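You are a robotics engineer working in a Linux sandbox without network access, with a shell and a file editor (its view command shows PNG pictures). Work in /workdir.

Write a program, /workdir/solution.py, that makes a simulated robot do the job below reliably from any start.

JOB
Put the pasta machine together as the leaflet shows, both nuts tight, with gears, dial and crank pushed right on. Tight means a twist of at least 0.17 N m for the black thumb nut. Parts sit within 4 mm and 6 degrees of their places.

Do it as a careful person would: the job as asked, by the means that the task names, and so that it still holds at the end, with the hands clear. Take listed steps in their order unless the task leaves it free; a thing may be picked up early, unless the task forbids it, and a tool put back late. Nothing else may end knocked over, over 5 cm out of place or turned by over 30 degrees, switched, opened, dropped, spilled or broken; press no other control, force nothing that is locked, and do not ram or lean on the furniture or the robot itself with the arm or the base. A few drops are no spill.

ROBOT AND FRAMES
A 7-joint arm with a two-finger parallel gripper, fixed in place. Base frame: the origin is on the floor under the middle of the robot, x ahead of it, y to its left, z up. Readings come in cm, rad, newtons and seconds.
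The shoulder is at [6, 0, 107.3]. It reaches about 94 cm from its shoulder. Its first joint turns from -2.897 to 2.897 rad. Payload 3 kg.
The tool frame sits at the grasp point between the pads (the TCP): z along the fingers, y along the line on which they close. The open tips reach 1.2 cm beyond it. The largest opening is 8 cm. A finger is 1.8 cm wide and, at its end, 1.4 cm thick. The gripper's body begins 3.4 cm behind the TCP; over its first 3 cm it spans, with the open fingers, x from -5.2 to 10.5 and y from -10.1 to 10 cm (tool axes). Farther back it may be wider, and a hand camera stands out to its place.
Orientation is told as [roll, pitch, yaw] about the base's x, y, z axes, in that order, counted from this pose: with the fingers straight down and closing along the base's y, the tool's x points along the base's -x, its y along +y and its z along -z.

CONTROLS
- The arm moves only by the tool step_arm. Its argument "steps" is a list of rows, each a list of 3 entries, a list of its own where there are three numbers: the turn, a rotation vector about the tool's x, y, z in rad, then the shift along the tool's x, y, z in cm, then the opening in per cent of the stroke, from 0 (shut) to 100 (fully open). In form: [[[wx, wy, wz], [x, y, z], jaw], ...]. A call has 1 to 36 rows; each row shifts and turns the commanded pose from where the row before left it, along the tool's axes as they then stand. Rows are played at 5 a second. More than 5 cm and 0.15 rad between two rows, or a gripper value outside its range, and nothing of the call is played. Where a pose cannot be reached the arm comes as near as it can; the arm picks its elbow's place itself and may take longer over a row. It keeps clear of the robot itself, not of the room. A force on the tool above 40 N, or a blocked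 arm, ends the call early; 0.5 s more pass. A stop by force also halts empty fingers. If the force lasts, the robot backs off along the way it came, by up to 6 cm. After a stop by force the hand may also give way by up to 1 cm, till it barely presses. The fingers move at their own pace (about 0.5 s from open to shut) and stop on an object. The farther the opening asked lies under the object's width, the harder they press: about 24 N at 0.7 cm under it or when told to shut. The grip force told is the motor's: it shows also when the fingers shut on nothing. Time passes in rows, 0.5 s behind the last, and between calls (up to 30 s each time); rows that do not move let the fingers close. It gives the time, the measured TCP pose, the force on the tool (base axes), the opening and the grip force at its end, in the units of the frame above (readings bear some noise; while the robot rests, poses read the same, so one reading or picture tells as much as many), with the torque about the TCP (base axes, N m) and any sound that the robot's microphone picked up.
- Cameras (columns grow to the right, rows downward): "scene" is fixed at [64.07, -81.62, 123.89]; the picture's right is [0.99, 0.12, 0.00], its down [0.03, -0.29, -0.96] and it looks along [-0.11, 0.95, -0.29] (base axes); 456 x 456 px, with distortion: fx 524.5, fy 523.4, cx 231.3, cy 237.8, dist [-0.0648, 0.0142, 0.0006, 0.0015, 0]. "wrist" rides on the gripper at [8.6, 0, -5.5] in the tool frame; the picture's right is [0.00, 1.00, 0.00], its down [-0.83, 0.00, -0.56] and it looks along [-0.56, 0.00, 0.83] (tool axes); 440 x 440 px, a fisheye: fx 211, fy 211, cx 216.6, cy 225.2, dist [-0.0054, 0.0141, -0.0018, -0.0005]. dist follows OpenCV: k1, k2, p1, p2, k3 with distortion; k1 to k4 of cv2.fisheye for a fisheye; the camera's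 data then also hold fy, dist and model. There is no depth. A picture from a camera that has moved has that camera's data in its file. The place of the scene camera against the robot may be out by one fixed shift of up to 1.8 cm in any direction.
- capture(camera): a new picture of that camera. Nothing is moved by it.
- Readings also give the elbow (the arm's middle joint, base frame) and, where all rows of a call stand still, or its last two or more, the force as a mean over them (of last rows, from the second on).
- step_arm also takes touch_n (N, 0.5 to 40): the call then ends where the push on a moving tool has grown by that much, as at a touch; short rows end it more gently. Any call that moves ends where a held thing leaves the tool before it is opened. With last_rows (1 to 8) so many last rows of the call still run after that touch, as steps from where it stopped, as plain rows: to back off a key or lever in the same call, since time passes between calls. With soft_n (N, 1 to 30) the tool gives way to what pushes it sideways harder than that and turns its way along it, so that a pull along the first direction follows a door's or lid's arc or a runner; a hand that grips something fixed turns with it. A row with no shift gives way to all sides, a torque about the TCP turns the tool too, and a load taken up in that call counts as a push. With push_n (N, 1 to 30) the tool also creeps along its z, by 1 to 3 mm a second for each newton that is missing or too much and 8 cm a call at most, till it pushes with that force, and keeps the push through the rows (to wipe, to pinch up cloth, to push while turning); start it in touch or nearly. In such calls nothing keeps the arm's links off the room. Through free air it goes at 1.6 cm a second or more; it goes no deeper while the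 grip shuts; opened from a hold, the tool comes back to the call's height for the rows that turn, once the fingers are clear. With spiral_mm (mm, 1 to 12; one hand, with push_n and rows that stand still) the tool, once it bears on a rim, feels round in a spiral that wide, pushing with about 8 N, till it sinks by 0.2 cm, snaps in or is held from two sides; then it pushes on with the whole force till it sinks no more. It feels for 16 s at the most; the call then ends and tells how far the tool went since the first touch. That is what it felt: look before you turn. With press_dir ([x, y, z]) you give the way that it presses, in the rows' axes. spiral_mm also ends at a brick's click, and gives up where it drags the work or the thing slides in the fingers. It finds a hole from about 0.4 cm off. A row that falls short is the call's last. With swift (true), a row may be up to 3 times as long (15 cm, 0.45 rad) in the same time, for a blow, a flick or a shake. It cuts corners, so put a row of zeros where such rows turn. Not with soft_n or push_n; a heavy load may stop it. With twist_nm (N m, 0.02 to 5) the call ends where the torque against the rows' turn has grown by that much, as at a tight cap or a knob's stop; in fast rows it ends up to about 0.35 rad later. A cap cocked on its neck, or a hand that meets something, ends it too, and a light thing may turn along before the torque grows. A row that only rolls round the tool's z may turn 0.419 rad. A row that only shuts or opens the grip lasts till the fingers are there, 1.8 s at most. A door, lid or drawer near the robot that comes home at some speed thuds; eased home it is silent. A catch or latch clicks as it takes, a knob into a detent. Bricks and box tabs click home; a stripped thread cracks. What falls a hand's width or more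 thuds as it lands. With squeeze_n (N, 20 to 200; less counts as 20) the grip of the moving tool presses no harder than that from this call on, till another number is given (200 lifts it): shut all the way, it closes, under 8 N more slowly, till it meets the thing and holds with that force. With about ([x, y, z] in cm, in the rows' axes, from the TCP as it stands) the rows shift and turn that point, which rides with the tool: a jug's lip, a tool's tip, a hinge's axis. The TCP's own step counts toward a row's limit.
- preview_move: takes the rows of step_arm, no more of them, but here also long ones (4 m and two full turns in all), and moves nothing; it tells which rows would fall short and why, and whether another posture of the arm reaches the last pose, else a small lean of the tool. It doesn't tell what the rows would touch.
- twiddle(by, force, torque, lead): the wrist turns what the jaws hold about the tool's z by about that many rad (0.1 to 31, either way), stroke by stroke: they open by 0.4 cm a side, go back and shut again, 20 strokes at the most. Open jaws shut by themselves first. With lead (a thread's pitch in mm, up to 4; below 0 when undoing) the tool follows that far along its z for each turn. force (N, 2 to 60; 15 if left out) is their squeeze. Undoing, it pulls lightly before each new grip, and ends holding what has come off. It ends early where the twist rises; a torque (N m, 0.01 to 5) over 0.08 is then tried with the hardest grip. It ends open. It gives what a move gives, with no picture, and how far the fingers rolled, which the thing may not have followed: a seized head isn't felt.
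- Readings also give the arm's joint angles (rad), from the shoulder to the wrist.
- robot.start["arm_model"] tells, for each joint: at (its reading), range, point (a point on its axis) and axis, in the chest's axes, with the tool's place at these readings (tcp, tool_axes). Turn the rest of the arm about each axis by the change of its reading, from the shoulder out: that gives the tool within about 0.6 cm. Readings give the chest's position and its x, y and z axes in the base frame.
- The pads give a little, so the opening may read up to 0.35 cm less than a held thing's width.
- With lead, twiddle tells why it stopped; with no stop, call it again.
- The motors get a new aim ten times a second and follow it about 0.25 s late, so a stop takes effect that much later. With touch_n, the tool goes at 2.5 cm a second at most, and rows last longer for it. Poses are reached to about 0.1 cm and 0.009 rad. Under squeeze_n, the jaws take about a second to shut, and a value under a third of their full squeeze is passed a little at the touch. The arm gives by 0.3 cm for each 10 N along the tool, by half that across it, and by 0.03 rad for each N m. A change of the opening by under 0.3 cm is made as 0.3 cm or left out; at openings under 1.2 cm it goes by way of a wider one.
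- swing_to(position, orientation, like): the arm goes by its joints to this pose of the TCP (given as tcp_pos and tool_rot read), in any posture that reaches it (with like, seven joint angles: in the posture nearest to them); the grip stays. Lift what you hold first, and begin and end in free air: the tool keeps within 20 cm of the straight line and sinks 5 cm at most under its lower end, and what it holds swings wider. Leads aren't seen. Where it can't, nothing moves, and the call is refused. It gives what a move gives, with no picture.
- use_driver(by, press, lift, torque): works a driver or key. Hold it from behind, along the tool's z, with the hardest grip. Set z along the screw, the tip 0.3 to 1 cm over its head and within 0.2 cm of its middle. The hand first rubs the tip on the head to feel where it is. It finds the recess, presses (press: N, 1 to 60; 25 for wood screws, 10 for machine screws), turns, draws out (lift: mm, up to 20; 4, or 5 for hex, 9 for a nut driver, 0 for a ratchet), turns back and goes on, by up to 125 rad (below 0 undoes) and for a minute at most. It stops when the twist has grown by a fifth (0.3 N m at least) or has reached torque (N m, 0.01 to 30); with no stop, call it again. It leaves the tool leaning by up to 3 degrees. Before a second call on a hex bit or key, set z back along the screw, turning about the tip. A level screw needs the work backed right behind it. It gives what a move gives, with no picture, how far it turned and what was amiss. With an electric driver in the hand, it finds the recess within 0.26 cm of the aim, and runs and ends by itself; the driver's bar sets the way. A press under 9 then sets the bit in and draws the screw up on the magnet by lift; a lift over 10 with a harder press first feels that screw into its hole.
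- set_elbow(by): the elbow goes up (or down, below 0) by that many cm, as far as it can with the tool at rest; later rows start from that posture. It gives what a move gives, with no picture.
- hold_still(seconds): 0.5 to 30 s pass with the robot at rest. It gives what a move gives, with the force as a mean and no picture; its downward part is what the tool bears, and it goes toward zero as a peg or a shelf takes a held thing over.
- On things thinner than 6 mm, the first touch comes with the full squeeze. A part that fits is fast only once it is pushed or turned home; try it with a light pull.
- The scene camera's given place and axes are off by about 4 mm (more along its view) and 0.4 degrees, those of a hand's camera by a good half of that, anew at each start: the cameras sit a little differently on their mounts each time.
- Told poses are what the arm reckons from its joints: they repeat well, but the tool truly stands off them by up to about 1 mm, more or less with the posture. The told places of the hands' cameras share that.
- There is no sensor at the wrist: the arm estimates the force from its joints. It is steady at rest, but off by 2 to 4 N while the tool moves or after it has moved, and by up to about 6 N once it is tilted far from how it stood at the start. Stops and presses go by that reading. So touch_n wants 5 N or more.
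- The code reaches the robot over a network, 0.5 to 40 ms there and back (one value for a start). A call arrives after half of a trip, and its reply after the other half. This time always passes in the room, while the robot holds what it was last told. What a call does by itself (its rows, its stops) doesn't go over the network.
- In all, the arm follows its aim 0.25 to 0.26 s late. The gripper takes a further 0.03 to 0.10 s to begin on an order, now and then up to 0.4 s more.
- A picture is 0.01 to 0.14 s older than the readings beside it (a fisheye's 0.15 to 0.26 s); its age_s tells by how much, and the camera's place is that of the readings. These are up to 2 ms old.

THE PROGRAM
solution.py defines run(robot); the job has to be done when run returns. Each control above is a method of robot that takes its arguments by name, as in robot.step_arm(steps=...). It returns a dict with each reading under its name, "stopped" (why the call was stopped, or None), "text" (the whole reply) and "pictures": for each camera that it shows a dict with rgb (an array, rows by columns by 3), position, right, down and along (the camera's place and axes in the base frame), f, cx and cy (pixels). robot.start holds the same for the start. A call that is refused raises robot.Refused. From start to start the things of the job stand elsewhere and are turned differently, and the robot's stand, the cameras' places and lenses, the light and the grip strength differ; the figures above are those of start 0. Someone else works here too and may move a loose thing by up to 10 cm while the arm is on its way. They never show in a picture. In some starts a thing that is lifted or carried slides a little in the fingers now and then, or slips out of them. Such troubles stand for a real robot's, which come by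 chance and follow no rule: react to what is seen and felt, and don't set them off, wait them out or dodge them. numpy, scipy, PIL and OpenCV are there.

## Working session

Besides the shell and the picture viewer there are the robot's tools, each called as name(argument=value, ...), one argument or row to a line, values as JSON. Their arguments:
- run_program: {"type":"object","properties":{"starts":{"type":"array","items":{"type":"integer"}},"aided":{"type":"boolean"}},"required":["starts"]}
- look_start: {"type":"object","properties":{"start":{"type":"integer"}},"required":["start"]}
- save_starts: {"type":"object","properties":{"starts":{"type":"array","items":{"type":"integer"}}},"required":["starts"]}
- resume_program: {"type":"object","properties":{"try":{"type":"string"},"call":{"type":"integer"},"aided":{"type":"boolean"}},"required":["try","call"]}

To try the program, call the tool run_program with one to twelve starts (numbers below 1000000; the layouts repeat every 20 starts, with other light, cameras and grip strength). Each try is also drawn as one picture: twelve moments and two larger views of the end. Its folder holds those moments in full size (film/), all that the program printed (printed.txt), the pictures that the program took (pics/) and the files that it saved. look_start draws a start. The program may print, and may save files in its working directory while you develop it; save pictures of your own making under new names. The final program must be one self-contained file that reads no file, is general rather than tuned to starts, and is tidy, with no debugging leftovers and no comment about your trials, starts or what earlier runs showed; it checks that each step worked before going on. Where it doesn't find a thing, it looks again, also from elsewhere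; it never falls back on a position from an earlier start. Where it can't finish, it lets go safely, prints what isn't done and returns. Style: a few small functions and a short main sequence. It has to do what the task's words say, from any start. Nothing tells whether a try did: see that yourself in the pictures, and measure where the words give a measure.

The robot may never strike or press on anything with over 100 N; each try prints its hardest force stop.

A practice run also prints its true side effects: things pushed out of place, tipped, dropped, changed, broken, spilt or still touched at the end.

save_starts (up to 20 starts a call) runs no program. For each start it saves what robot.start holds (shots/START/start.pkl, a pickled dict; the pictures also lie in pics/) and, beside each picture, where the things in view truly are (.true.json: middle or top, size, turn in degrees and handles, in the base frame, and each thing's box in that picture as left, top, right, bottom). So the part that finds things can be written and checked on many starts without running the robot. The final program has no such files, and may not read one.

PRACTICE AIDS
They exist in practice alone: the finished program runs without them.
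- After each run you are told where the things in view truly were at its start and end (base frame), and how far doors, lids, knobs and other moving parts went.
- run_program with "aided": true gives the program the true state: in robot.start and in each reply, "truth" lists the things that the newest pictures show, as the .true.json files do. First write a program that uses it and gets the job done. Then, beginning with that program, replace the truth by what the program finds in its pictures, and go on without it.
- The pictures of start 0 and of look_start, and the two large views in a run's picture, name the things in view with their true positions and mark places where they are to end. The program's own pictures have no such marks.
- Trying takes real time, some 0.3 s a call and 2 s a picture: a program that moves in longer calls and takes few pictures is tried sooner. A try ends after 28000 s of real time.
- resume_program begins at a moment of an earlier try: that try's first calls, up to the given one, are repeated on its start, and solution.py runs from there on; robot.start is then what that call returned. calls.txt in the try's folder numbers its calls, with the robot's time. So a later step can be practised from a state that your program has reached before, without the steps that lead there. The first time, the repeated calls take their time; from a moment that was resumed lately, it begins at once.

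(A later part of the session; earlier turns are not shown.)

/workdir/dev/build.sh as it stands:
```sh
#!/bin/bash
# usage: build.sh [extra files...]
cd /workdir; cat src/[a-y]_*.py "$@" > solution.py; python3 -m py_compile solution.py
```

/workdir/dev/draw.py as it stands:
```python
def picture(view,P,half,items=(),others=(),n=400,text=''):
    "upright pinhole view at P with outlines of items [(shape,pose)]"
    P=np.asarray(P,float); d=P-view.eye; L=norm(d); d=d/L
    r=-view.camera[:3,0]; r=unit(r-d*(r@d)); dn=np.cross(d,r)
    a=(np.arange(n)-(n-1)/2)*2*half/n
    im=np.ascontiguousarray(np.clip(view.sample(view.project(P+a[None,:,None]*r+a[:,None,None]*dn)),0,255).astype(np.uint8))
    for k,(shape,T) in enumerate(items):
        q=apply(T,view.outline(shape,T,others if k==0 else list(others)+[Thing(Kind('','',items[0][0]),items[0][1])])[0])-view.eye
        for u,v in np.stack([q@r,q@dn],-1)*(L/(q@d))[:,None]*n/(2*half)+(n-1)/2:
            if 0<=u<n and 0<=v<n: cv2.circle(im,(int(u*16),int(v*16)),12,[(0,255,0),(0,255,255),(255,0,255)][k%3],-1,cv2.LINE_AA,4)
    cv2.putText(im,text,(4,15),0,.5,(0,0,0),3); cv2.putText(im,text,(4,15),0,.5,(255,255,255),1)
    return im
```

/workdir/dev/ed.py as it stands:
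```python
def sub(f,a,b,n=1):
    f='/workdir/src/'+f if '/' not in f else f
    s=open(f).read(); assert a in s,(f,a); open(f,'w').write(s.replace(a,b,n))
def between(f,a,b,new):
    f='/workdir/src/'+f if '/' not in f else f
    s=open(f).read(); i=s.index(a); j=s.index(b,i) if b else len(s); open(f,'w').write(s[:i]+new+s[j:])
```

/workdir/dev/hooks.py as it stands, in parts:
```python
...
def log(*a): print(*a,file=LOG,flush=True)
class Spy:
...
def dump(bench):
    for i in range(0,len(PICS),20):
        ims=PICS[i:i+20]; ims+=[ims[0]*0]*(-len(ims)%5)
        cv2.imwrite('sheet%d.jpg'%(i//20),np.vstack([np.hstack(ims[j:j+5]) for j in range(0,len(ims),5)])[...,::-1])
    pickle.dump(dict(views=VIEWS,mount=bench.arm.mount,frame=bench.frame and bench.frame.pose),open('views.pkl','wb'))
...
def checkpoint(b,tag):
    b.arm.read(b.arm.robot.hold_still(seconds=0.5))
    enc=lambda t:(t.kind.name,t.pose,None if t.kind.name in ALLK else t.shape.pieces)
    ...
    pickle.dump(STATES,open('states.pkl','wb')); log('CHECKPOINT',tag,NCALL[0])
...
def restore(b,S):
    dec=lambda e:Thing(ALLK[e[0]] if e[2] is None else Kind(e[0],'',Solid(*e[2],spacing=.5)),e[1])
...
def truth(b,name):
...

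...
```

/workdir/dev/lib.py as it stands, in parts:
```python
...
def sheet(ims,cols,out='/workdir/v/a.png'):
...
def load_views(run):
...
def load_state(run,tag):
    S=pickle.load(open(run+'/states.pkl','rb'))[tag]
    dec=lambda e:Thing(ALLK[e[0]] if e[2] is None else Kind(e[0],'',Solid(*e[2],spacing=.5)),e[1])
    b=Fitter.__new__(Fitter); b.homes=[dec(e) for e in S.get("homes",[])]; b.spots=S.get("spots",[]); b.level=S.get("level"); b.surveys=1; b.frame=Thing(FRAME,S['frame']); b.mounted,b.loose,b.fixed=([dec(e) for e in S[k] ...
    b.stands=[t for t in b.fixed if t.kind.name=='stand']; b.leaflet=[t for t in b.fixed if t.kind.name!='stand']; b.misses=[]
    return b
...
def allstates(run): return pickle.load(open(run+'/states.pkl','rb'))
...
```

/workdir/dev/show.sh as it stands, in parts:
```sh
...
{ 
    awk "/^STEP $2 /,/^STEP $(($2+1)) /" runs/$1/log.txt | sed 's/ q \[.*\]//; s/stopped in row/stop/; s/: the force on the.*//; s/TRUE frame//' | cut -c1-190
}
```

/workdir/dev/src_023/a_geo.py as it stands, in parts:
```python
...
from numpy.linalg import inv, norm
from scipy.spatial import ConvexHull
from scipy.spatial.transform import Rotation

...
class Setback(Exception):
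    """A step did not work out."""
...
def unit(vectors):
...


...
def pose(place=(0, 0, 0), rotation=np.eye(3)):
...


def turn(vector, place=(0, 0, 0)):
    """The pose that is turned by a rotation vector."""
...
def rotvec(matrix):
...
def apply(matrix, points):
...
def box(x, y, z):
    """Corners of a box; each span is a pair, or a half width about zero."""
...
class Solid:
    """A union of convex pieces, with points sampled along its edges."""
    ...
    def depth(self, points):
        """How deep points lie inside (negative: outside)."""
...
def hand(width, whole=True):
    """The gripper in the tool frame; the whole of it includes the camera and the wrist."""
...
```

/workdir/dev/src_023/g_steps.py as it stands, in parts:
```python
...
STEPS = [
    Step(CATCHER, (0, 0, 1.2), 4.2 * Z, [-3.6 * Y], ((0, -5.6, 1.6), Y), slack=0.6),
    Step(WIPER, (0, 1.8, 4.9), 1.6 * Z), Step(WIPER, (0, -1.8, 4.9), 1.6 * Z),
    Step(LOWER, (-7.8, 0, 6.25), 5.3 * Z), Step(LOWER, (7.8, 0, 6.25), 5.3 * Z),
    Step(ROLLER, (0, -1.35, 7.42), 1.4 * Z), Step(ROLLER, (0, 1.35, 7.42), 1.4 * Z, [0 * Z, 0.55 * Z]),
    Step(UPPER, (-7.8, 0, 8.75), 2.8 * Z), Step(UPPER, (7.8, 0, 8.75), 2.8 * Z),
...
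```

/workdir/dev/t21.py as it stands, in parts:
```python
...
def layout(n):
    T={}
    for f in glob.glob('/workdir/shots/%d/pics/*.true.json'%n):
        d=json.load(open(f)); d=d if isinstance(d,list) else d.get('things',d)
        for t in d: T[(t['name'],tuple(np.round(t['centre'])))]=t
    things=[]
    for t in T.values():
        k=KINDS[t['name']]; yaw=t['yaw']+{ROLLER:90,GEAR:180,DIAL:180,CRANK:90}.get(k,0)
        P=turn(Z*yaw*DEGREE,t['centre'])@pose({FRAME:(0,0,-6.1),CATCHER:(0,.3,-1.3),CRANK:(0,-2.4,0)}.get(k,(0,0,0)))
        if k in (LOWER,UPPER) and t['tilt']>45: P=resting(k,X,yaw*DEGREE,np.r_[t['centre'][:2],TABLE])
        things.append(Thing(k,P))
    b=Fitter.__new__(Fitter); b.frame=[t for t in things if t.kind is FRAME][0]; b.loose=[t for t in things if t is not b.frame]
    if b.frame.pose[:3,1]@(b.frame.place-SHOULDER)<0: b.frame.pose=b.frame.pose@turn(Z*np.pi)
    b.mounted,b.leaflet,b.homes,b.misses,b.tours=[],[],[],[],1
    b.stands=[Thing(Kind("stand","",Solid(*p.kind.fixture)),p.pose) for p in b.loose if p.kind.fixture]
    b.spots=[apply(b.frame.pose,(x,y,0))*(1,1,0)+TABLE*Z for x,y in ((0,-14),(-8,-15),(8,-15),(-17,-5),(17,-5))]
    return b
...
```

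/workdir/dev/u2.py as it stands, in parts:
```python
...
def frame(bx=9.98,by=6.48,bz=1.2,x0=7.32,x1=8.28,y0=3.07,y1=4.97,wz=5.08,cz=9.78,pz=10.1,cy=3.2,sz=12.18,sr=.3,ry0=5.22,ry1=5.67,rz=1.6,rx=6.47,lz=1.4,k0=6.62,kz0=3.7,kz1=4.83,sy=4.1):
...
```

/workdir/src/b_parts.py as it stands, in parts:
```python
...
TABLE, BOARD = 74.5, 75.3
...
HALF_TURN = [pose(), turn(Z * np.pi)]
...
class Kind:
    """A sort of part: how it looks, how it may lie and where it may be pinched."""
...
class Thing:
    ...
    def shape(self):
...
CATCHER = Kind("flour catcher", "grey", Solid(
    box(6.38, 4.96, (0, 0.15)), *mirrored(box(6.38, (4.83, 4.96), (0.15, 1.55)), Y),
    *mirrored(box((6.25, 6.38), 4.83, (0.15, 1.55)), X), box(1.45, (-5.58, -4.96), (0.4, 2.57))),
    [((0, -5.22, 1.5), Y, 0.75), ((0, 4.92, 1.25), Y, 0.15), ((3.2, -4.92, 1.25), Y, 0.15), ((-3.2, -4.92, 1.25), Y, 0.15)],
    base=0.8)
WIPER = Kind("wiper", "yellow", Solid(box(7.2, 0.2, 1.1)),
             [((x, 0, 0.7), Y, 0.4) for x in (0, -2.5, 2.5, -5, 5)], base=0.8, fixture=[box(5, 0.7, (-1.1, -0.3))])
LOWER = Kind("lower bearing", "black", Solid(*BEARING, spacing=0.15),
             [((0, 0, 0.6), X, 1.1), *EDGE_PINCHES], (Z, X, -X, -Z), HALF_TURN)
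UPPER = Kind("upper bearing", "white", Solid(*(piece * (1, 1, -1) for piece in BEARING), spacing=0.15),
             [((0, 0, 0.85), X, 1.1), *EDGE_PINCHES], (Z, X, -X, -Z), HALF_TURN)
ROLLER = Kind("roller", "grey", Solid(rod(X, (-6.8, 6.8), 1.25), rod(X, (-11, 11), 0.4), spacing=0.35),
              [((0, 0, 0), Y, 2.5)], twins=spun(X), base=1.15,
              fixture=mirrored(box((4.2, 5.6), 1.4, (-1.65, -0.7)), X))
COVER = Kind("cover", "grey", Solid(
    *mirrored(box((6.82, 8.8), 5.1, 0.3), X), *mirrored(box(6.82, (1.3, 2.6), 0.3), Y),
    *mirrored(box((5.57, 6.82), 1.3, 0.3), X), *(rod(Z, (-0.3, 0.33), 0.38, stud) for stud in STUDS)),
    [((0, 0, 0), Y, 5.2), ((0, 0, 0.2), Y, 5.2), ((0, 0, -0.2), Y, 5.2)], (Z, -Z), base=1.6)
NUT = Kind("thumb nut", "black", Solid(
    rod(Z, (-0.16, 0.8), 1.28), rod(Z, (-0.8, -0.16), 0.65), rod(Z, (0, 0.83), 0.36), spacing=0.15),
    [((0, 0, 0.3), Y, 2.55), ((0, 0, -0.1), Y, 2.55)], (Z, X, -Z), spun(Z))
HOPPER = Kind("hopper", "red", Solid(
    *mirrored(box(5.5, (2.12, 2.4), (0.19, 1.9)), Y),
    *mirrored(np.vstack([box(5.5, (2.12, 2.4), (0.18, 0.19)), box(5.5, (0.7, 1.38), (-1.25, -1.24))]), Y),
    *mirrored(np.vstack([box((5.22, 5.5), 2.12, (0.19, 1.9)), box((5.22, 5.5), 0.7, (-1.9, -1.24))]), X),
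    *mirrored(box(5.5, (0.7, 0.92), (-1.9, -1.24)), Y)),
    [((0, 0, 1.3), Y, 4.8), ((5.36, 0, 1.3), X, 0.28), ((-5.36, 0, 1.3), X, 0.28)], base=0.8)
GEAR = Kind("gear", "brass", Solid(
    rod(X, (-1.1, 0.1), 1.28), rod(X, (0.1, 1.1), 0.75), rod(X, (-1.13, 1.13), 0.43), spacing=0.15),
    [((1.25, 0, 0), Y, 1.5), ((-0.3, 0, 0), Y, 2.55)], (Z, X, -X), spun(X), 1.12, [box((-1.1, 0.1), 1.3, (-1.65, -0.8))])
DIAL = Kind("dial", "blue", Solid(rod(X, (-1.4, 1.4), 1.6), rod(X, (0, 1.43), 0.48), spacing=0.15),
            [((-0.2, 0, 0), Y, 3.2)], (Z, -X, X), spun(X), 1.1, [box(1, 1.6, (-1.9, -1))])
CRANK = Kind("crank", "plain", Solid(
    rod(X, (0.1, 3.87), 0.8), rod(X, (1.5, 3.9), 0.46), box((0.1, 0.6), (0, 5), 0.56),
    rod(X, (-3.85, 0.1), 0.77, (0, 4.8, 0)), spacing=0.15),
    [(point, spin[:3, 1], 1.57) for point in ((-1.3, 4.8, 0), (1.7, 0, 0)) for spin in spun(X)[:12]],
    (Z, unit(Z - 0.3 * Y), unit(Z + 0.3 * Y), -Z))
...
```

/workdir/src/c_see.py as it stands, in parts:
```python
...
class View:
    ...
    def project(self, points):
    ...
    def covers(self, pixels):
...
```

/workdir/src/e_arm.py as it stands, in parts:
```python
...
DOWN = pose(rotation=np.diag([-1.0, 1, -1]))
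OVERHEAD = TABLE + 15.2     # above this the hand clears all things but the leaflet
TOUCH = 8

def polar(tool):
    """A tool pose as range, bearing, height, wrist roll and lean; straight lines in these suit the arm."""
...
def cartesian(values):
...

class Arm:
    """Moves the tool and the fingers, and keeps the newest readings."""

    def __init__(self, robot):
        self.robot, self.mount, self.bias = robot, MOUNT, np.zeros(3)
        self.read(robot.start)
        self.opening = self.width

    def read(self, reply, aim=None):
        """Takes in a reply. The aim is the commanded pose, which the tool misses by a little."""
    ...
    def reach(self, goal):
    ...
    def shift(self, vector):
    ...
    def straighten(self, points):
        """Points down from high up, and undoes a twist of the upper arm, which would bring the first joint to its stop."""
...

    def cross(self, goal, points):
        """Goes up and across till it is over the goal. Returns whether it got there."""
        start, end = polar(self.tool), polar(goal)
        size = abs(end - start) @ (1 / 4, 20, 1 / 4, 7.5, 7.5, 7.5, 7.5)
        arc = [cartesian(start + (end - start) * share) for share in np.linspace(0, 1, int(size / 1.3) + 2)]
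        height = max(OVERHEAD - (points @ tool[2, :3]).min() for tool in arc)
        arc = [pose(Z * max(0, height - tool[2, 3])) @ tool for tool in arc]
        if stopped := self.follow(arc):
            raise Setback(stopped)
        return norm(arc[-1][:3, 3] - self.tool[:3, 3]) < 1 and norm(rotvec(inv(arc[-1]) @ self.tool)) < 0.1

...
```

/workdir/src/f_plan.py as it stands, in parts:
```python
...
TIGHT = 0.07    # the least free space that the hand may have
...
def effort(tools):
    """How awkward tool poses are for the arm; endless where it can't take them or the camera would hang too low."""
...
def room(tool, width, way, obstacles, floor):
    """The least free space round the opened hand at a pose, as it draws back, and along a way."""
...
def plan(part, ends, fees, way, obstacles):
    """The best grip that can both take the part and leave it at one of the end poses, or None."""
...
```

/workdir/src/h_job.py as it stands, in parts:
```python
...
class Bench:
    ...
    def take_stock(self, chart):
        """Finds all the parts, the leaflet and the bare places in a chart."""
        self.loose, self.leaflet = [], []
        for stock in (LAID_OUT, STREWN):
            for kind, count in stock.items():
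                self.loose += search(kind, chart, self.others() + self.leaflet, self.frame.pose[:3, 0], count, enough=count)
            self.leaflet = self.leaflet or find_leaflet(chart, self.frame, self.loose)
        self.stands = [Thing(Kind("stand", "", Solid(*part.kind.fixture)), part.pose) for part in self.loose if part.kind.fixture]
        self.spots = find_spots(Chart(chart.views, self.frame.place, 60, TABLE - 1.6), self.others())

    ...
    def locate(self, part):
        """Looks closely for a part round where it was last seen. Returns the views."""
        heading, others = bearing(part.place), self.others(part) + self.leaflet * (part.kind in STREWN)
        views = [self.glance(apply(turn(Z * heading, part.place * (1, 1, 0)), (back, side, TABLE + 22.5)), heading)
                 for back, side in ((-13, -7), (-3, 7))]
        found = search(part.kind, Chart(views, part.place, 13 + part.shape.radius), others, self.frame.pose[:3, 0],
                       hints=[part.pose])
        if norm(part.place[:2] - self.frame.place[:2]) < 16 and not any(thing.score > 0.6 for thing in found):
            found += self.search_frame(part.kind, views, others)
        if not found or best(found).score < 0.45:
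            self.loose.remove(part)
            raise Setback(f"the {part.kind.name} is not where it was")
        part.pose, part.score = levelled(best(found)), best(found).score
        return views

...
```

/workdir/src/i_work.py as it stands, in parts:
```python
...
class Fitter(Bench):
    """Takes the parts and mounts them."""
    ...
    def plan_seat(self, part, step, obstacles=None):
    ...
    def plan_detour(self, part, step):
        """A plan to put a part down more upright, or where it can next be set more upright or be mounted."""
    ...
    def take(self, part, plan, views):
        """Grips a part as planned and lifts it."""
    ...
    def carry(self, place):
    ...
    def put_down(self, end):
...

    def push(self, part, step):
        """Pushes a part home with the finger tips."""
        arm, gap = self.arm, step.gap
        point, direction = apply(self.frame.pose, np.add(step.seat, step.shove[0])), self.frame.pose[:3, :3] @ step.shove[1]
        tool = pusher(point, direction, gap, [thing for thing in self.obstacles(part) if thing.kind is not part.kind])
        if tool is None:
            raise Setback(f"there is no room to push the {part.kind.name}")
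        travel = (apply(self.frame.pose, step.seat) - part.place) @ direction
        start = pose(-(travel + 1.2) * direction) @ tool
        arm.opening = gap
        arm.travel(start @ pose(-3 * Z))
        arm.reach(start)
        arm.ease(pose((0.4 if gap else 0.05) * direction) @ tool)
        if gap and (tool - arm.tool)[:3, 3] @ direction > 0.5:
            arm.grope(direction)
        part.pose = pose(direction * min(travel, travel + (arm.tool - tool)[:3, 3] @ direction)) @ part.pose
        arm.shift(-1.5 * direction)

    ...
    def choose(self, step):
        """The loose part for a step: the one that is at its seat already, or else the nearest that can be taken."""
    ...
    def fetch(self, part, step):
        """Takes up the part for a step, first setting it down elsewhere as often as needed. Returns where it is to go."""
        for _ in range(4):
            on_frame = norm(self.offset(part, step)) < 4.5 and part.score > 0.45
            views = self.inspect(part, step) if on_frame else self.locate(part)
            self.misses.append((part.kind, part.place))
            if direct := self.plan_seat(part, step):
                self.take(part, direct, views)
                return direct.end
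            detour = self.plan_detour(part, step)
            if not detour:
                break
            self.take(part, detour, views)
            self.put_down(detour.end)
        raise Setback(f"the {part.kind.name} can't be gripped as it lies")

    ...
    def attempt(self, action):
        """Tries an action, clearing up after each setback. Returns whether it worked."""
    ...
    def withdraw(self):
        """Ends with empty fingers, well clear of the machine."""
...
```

```bash
cd /workdir; for f in $(grep -l 'left the tool' runs/*/log.txt); do echo "== $f"; grep -B5 -A1 'left the tool' $f | grep -v SETBACK | sed 's/ q \[.*\]//; s/stopped in row/stop/; s/F \[[^]]*\]//' | cut -c1-150; done | head -120
```

```text
== runs/018_start22/log.txt
   250 t564 11 8 [13.08 71.22 82.01]  w 3.11 0.1 
   252 t566 6 8 [13.14 71.22 78.79]  w 3.11 0.0 
   253 t568 3 8 [13.07 71.18 77.99]  w 3.11 0.0 
   254 t569 5  [13.08 71.19 78.03]  w 1.02 28.2 
   255 t571 6 25 [13.07 71.25 81.02]  w 1.02 28.3 
   256 t574 31  [28.88 59.87 92.42]  w 0.0 21.1 stop 12: the held thing left the tool; the commanded pose is heard: thud
in run
--
  File "solution.py", line 923, in insert
    arm.travel(self.holding_at(pose(2.3 * out) @ entry), apply(self.hold, part.shape.corners))
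    ~~~~~~~~~~^^^^^^^^^^^^^^^^^^^^^^^^^^^^^^^^^^^^^^^^^^^^^^^^^^^^^^^^^^^^^^^^^^^^^^^^^^^^^^^^
  File "solution.py", line 637, in travel
    raise Setback(stopped or "the arm can't get there")
<run_path>.Setback: stop 12: the held thing left the tool; the commanded pose is now the measured one

== runs/020_start22/log.txt
   326 t936 13 8 [57.79 -5.01 80.58]  w 3.2 0.0 
   328 t939 6 8 [57.72 -5.18 77.3 ]  w 3.2 0.1 
   329 t940 3 8 [57.76 -5.21 76.6 ]  w 3.2 0.0 
   330 t942 5  [57.77 -5.21 76.6 ]  w 2.41 28.3 
   331 t944 5 25 [57.75 -5.21 79.54]  w 2.41 28.3 
   332 t946 33  [56.78  5.1  91.1 ]  w 0.0 21.9 stop 9: the held thing left the tool; the commanded pose is  heard: thud
   333 t947 5  [56.77  5.15 91.1 ]  w 0.59 0.1 
== runs/021_start22/log.txt
   371 t798 12 8 [55.22  3.51 81.65]  w 2.48 0.1 
   373 t800 6 8 [54.96  4.22 78.6 ]  w 2.48 0.0 
   374 t801 3 8 [54.8   4.4  77.83]  w 2.48 0.1 
   375 t803 5  [54.8   4.4  77.83]  w 1.46 28.1 
   376 t805 5 25 [54.82  4.44 80.76]  w 1.46 28.2 
   377 t807 21  [54.69 10.74 94.79]  w 0.0 22.5 stop 9: the held thing left the tool; the commanded pose is  heard: thud
i])
--
  File "solution.py", line 987, in carry
    self.arm.travel(place @ inv(self.hold), apply(self.hold, self.held.shape.corners))
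    ~~~~~~~~~~~~~~~^^^^^^^^^^^^^^^^^^^^^^^^^^^^^^^^^^^^^^^^^^^^^^^^^^^^^^^^^^^^^^^^^^^
  File "solution.py", line 654, in travel
    raise Setback(stopped or "the arm can't get there")
<run_path>.Setback: stop 9: the held thing left the tool; the commanded pose is now the measured one

== runs/026_start45/log.txt
   127 t317 12 8 [27.71 40.64 81.4 ]  w 3.07 0.1 
   129 t319 6 8 [27.67 40.64 78.2 ]  w 3.07 0.1 
   130 t320 3 8 [27.66 40.65 77.39]  w 3.07 0.0 
   131 t322 5  [27.66 40.65 77.39]  w 1.06 28.9 
   132 t324 6 25 [27.6  40.68 80.42]  w 1.06 29.0 
   133 t326 27  [30.22 41.17 91.74]  w 0.0 22.8 stop 7: the held thing left the tool; the commanded pose is  heard: thud
   134 t328 5  [30.24 41.15 91.73]  w 0.6 0.0 
--
   154 t373 17  [13.71 55.24 90.83]  w 3.12 0.0 
   155 t378 12 8 [13.81 55.18 81.4 ]  w 3.12 0.0 
   157 t380 6 8 [13.72 55.11 78.22]  w 3.12 0.0 
   158 t381 3 8 [13.71 55.1  77.37]  w 3.12 0.0 
   159 t383 5  [13.71 55.1  77.39]  w 1.06 29.1 
   160 t384 6 25 [13.72 55.13 79.83]  w 0.0 22.4 stop 4: the held thing left the tool; the commanded pose is 
   161 t390 26  [44.87 41.18 91.88]  w 0.0 22.0 
--
   709 t1583 6 8 [62.38  9.1  78.32]  w 2.16 0.1 
   710 t1584 3 8 [62.17  9.21 77.52]  w 2.16 0.1 
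   711 t1586 5  [62.17  9.21 77.52]  w 1.49 29.1 
   712 t1588 6 25 [62.16  9.27 80.49]  w 1.49 29.2 
   713 t1592 16  [57.3  20.72 93.54]  w 1.49 28.7 
   714 t1594 14 8 [57.32 20.72 90.15]  w 0.0 20.2 stop 4: the held thing left the tool; the commanded pose is  heard: thud
```

```bash
cd /workdir; cat > dev/t27.py <<'E'
exec(open('/workdir/dev/lib.py').read())
run='runs/029_start28'; S=allstates(run); b=load_state(run,3); V,T,D=load_views(run)
st=[t for t in b.stands if abs(t.shape.corners[:,0]).max()==5]
c=(st[0].place+st[1].place)/2
vs=sorted([n for n in V if n>S[3]['call'] and V[n].covers(V[n].project(c))],key=lambda n:norm(V[n].eye-c))[:5]+[n for n in V if S[1]['call']<n<S[2]['call']][2:3]
sheet([picture(V[n],c,8,[(st[0].shape,st[0].pose)],[],480,str(n)) for n in vs],3)
E
python3 dev/t27.py
```

```text
(no output)
```

View /workdir/v/a.png

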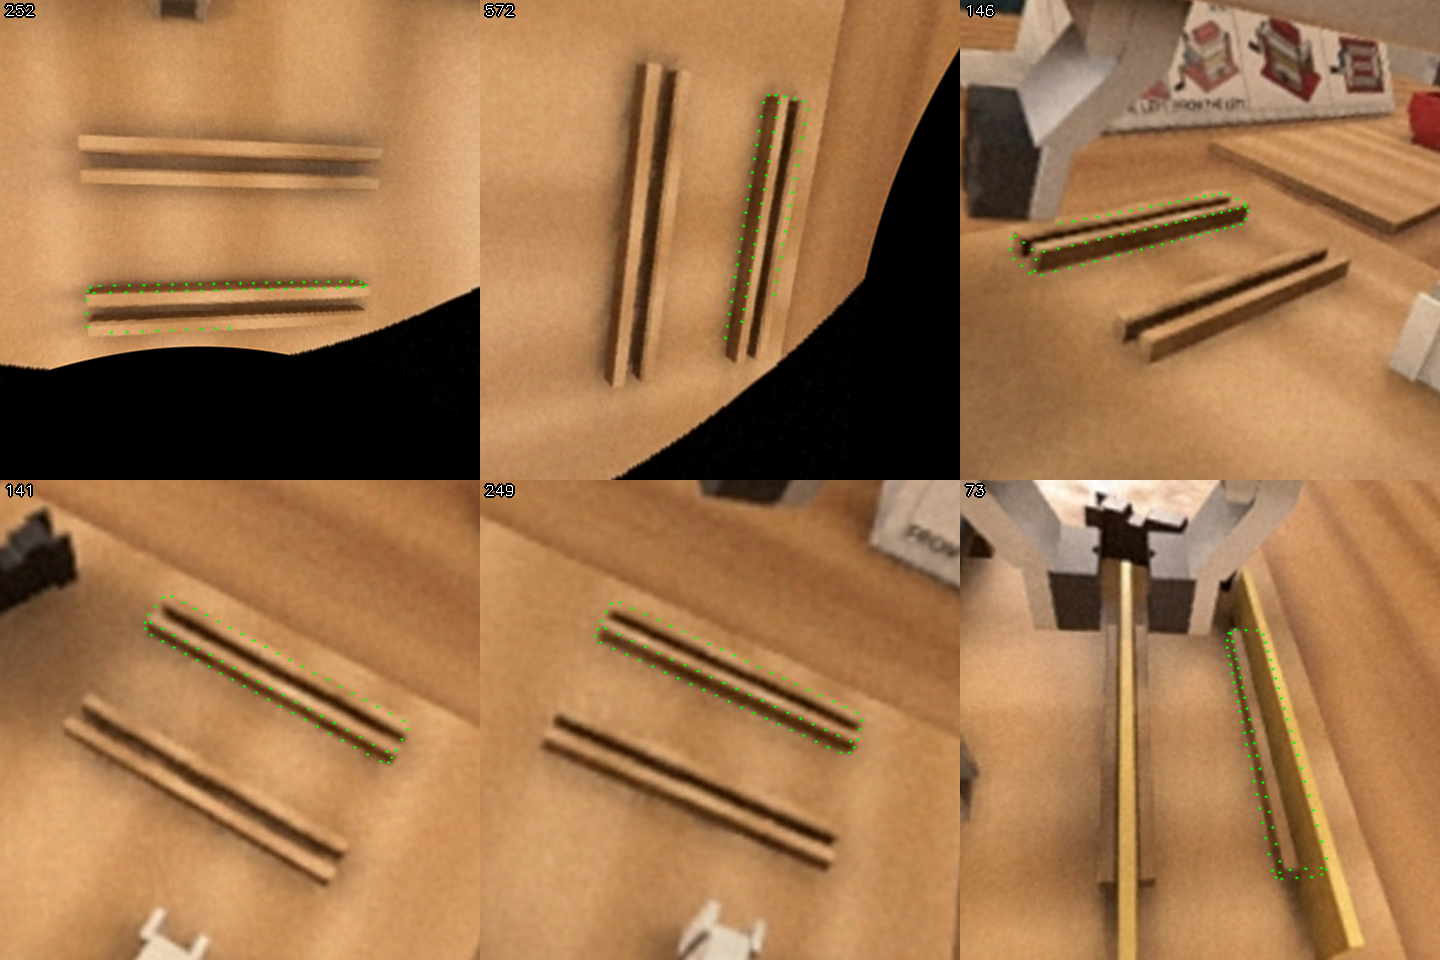

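```bash
cd /workdir; cp -r src dev/src_030; python3 - <<'E'
exec(open('/workdir/dev/ed.py').read())
# seats
sub('g_steps.py','[0 * Z, 0.55 * Z]','[0 * Z, 0.55 * Z, 0.85 * Z]')
sub('i_work.py','''        self.loose.remove(part)
        self.mounted.append(part)

    def review''','''        part.pose = pose(apply(self.frame.pose, step.seat), part.pose[:3, :3])
        self.loose.remove(part)
        self.mounted.append(part)

    def review''')
# low carry
sub('e_arm.py','''OVERHEAD = TABLE + 15.2     # above this the hand clears all things but the leaflet
''','''LOW = TABLE + 6             # above this the hand clears the loose parts
OVERHEAD = TABLE + 15.2     # and above this all things but the leaflet
''')
sub('e_arm.py','''class Arm:
''','''def safe_height(tool, points, hulls):
    """The lowest height of the tool at which its points are clear of the hulls; overhead if these are not known."""
    for bottom in np.linspace(LOW, OVERHEAD, 7):
        lift = max(0, bottom - apply(tool, points)[:, 2].min())
        if hulls and all(hull.depth(apply(tool, points) + lift * Z).max() < -2 for hull in hulls):
            break
    return tool[2, 3] + lift


class Arm:
''')
between('e_arm.py','    def cross(self',None,'''    def cross(self, goal, points, hulls=()):
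        """Goes up and across till it is over the goal. Returns whether it got there."""
        start, end = polar(self.tool), polar(goal)
        size = abs(end - start) @ (1 / 4, 20, 1 / 4, 7.5, 7.5, 7.5, 7.5)
        arc = [cartesian(start + (end - start) * share) for share in np.linspace(0, 1, int(size / 1.3) + 2)]
        heights = maximum_filter1d([safe_height(tool, points, hulls) for tool in arc], 3)
        arc = [pose(Z * (height - tool[2, 3])) @ tool for height, tool in zip(heights, arc)]
        if stopped := self.follow(arc, 2.2 if hulls else 4):
            raise Setback(stopped)
        return norm(arc[-1][:3, 3] - self.tool[:3, 3]) < 1 and norm(rotvec(inv(arc[-1]) @ self.tool)) < 0.1

    def travel(self, goal, load=np.zeros((0, 3)), hulls=()):
        """Goes up, across and gently down to the goal. With a load it keeps slow, and as low as the hulls allow."""
        points = np.vstack([hand(round(max(self.width, self.opening), 1)).skin, load])
        if abs(self.reply["joint angles"][2]) > 0.7 or not self.cross(goal, points, hulls):
            self.straighten(points)
            if not self.cross(goal, points):
                raise Setback("the arm can't get there")
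        if norm(goal[:3, 3] - self.tool[:3, 3]) > 1:
            self.reach(goal)


''')
sub('a_geo.py','from scipy.spatial import ConvexHull\n','from scipy.ndimage import maximum_filter1d\nfrom scipy.spatial import ConvexHull\n')
sub('i_work.py','''        self.arm.travel(place @ inv(self.hold), apply(self.hold, self.held.shape.corners))
''','''        groups = [group for group in ([self.frame, *self.mounted], self.leaflet) if group]
        hulls = [Solid(np.vstack([apply(thing.pose, thing.shape.corners) for thing in group]), spacing=9) for group in groups]
        self.arm.travel(place @ inv(self.hold), apply(self.hold, self.held.shape.skin), hulls)
''')
# flat wiper, hopper on its side
sub('b_parts.py','''             [((x, 0, 0.7), Y, 0.4) for x in (0, -2.5, 2.5, -5, 5)], base=0.8, fixture=[box(5, 0.7, (-1.1, -0.3))])''',
'''             [pinch for x in (0, -2.5, 2.5, -5, 5) for pinch in (((x, 0, 0.7), Y, 0.4), ((x, 0.25, 0), Z, 2.2))],
             (Z, Y), base=0.8, fixture=[box(5, 0.7, (-1.1, -0.3))])''')
sub('b_parts.py','''((-5.36, 0, 1.3), X, 0.28)], base=0.8)''','''((-5.36, 0, 1.3), X, 0.28)],
    (Z, unit(Z + 1.41 * Y), unit(Z - 1.41 * Y), Y, -Y), base=0.8)''')
sub('h_job.py','''        self.stands = [Thing(Kind("stand", "", Solid(*part.kind.fixture)), part.pose) for part in self.loose if part.kind.fixture]
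''','''        self.stands = [Thing(Kind(f"{part.kind.name} stand", "", Solid(*part.kind.fixture)), part.pose)
                       for part in self.loose if part.kind.fixture]
''')
sub('i_work.py','''    def push(self, part, step):''','''    def stand_up(self, wiper, views):
        """Sets a flat wiper on its edge: lets it tip off the side of a stand, and squeezes it against that."""
        arm, obstacles = self.arm, self.obstacles(wiper)
        rails = [stand.pose @ spin for stand in self.stands if stand.kind.name == "wiper stand" for spin in HALF_TURN]
        options = [(rail, rail @ pose((x, 0.95, 0.25)) @ spin @ DOWN) for rail, x, spin in product(rails, (0, -3, 3), HALF_TURN)]
        for rail, tool in sorted(options, key=lambda option: effort(option[1]) + 0.1 * norm(option[1] - option[0])):
            ends = [rail @ pose((0, 1.15, -0.05)) @ spin @ turn(X * np.pi / 2) for spin in HALF_TURN]
            free = effort(tool) < np.inf and room(tool, 3.3, 3 * Z, obstacles, TABLE) > TIGHT
            if detour := free and plan(wiper, ends, 0, 3 * Z, obstacles):
                self.take(wiper, detour, views)
                self.put_down(detour.end)
                arm.opening = 3.9
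                arm.travel(tool)
                for arm.opening in (3.5, 3.1, 2.7, 2.3, 1.8, 2.6):
                    arm.follow([pose(rail[:3, 1] * (arm.opening - 3.9) / 2) @ tool] * 2)
                return arm.shift(3 * Z)
        raise Setback("the wiper can't be set on its edge")

    def push(self, part, step):''')
sub('i_work.py','''            detour = self.plan_detour(part, step)
            if not detour:
                break
            self.take(part, detour, views)
            self.put_down(detour.end)
''','''            if part.kind is WIPER and part.tilt > 0.5:
                self.stand_up(part, views)
            elif detour := self.plan_detour(part, step):
                self.take(part, detour, views)
                self.put_down(detour.end)
            else:
                break
''')
E
sed -i "s/t.kind.name=='stand'/t.kind.name.endswith('stand')/g; s/t.kind.name!='stand'/not t.kind.name.endswith('stand')/g" dev/hooks.py dev/lib.py
sed -i 's/Kind("stand",""/Kind(p.kind.name+" stand",""/' dev/t21.py
cat > dev/drops.py <<'E'
import random
DROP=dict(rows=None,done=set(),step=None,p={})
_call=Spy.__getattr__
def _dropping(s,n):
    f=_call(s,n)
    if n!='step_arm': return f
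    def call(**k):
        rows=k['steps']; left=DROP['rows']
        if left is None or rows[0][2]>1 or 'spiral_mm' in k:
            if left is not None and rows[0][2]>1: DROP['rows']=None
            return f(**k)
        if left>=len(rows): DROP['rows']-=len(rows); return f(**k)
        DROP['rows']=None; jaw=min(100,(s.width+1.6)/.08)
        tail=(rows[left:]+[[[0,0,0],[0,0,0],0]]*3)[:2]
        f(**{**k,'steps':(rows[:left]+[[a,b,jaw] for a,b,_ in tail])[:36]})
        f(steps=[[[0,0,0],[0,0,0],jaw]]*2)
        d=f(steps=[[[0,0,0],[0,0,0],0]]*3); d=dict(d); d['stopped']='the held thing left the tool (TEST)'
        b=DROP['b']; log(' DROPPED',b.held.kind.name,'at',apply(inv(b.frame.pose),d['tcp_pos']))
        return d
    return call
Spy.__getattr__=_dropping
_jaws=Arm.jaws
def _arm_drop(self,opening):
    _jaws(self,opening); i=DROP['step']
    if opening==0 and i is not None and i not in DROP['done']:
        DROP['done'].add(i)
        if RND.random()<CHANCE.get(STEPS[i].kind,.5): DROP['rows']=RND.randint(3,40) if RND.random()<.8 else RND.randint(40,65)
Arm.jaws=_arm_drop
CHANCE={WIPER:.6,CATCHER:.6,LOWER:.3,UPPER:.3,ROLLER:.3,COVER:.5,HOPPER:.8,NUT:.4,GEAR:.6,DIAL:.8,CRANK:.8}
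def run(robot):
    global RND
    RND=random.Random(int(robot.start['pictures']['wrist']['rgb'][::7,::7].sum()))
    b=DROP['b']=Fitter(Spy(robot)); first=0; failed=[]
    try:
        if 'RESUME' in globals(): first=RESUME[0]; restore(b,RESUME[1])
        else: assert b.attempt(b.find_frame) and b.attempt(b.survey)
        for i,step in list(enumerate(STEPS))[first:LASTSTEP+1]:
            DROP['step']=i
            checkpoint(b,i); log('STEP',i,step.kind.name,'real %.0f cpu %.0f'%(time.time()-T0,time.process_time()))
            if not b.attempt(partial(b.install,step)):
                log(' FAILED',truth(b,step.kind.name)); failed.append(i); b.withdraw()
                if step.kind in (LOWER,ROLLER,UPPER,COVER): break
        b.withdraw(); log('DONE',failed); print('DONE',failed)
    except Exception: log(traceback.format_exc()[-600:]); print(traceback.format_exc()[-100:])
    dump(b)
LASTSTEP=16
def print(*a,**k):
    import builtins
    if 'file' in k or not str(a[0]).startswith('Setback'): builtins.print(*a,**k)
E
cat > dev/t28.py <<'E'
exec(open("/workdir/dev/t21.py").read().rsplit("if __name__",1)[0])
class FakeArm(Arm):
    def __init__(s,tool,w): s.tool=s.aim=tool; s.width=w; s.opening=0; s.reply={'joint angles':[0]*7}
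    def follow(s,poses,stride=4,**k):
        if len(poses)>1: s.path=[apply(inv(b.frame.pose),(P@b.hold)[:3,3]).round().astype(int) for P in poses]
        s.tool=s.aim=poses[-1]; s.reply['stopped']=None
for n in map(int,sys.argv[1:]):
    b=layout(n)
    for i,step in enumerate(STEPS):
        if step.kind is NUT: b.mounted.append(Thing(NUT,b.frame.pose@pose(step.seat))); continue
        p=b.choose(step); r=b.plan_seat(p,step)
        if r:
            b.arm=FakeArm(pose(3*Z)@r.start@r.grip.tool,r.grip.width); b.held,b.hold=p,inv(r.grip.tool); t0=time.time()
            b.carry(pose(b.frame.pose[:3,:3]@(step.way+2.3*unit(step.way)))@r.end); print(i,p.kind.name,'%.1fs'%(time.time()-t0),*['%d,%d,%d'%tuple(q) for q in b.arm.path])
        p.pose=r.end if r else b.frame.pose@pose(step.seat)
        p.pose[:3,3]=apply(b.frame.pose,step.seat); b.loose.remove(p); b.mounted.append(p)
E
python3 dev/t28.py 0
```

```text
0 flour catcher 0.0s -2,17,9 -2,15,14 -1,12,15 -1,9,15 -1,7,15 -1,4,15 0,2,15 0,-1,15 0,-4,15
1 wiper 0.0s -25,13,7 -22,12,7 -20,12,7 -18,11,7 -16,10,7 -13,9,9 -11,8,15 -9,7,15 -7,6,16 -5,5,16 -4,4,16 -2,3,16 0,2,16
2 wiper 0.0s -24,18,7 -22,17,7 -20,15,7 -18,14,7 -16,13,7 -14,12,10 -12,10,10 -10,9,15 -9,8,15 -7,6,16 -5,5,16 -4,3,16 -3,1,16 -1,0,16 0,-2,16
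3 lower bearing 0.0s -20,-10,7 -20,-10,7 -19,-9,7 -18,-8,7 -18,-8,8 -17,-7,8 -16,-6,9 -16,-6,9 -15,-5,10 -14,-5,10 -13,-4,12 -13,-3,15 -12,-3,15 -11,-2,15 -10,-2,16 -9,-1,16 -9,-1,16 -8,0,16
4 lower bearing 0.0s -41,-9,7 -38,-7,7 -35,-5,7 -33,-4,7 -30,-3,7 -27,-2,8 -24,-1,9 -21,0,10 -19,1,10 -16,1,12 -13,2,15 -10,2,16 -7,2,16 -4,2,16 -1,2,16 2,1,16 5,1,16 8,0,16
5 roller 0.0s 37,2,7 34,2,7 31,3,7 29,3,7 26,3,7 24,3,12 21,3,13 18,3,15 16,3,15 13,3,15 11,2,15 9,2,16 6,1,16 4,0,16 2,0,16 0,-1,16
6 roller 0.0s 38,8,7 36,8,7 34,8,7 32,8,7 30,8,8 28,8,8 26,8,8 24,8,8 22,8,8 20,8,8 18,7,12 16,7,14 14,6,14 12,6,14 10,5,15 8,5,15 7,4,15 5,4,15 3,3,17 2,2,17 0,1,17
7 upper bearing 0.0s -36,17,7 -34,16,7 -32,16,7 -30,15,7 -28,14,8 -26,13,8 -24,12,9 -22,11,9 -20,10,10 -18,9,11 -17,8,11 -15,6,12 -14,5,13 -12,4,15 -11,3,16 -9,1,16 -8,0,16
9 cover 0.0s 33,-6,7 30,-5,7 28,-4,7 26,-3,8 23,-2,11 21,-2,14 19,-1,14 16,-1,14 14,0,14 12,0,16 9,0,16 7,0,16 5,0,16 2,0,16 0,0,16
12 hopper 0.0s 14,14,9 12,13,9 10,11,13 8,9,16 6,8,16 5,6,17 3,4,17 1,2,17 0,0,17
13 gear 0.0s 25,-13,7 25,-12,7 24,-11,7 23,-9,7 22,-8,7 21,-6,7 20,-5,7 19,-4,8 18,-2,8 17,-1,8 16,0,8 15,1,8
14 gear 0.0s 31,-15,7 30,-13,7 29,-12,7 27,-11,7 26,-9,7 24,-8,7 23,-7,7 21,-6,7 20,-4,7 18,-3,7 16,-2,8 15,-1,8
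15 dial 0.0s -33,-5,8 -32,-4,8 -30,-4,8 -29,-3,8 -27,-2,8 -26,-2,8 -25,-1,8 -23,-1,8 -21,0,8 -20,0,8 -18,1,8 -17,1,10 -15,1,10
16 crank 0.0s -34,2,7 -32,2,7 -30,2,7 -28,1,7 -27,1,7 -25,1,7 -23,0,7 -21,0,7 -19,-1,7 -18,-1,7
```

```bash
cd /workdir; echo 'LASTSTEP=2; CHANCE.update({WIPER:1,CATCHER:1})' > dev/y1.py; dev/build.sh dev/draw.py dev/hooks.py dev/drops.py dev/y1.py
```

```text
(no output)
```

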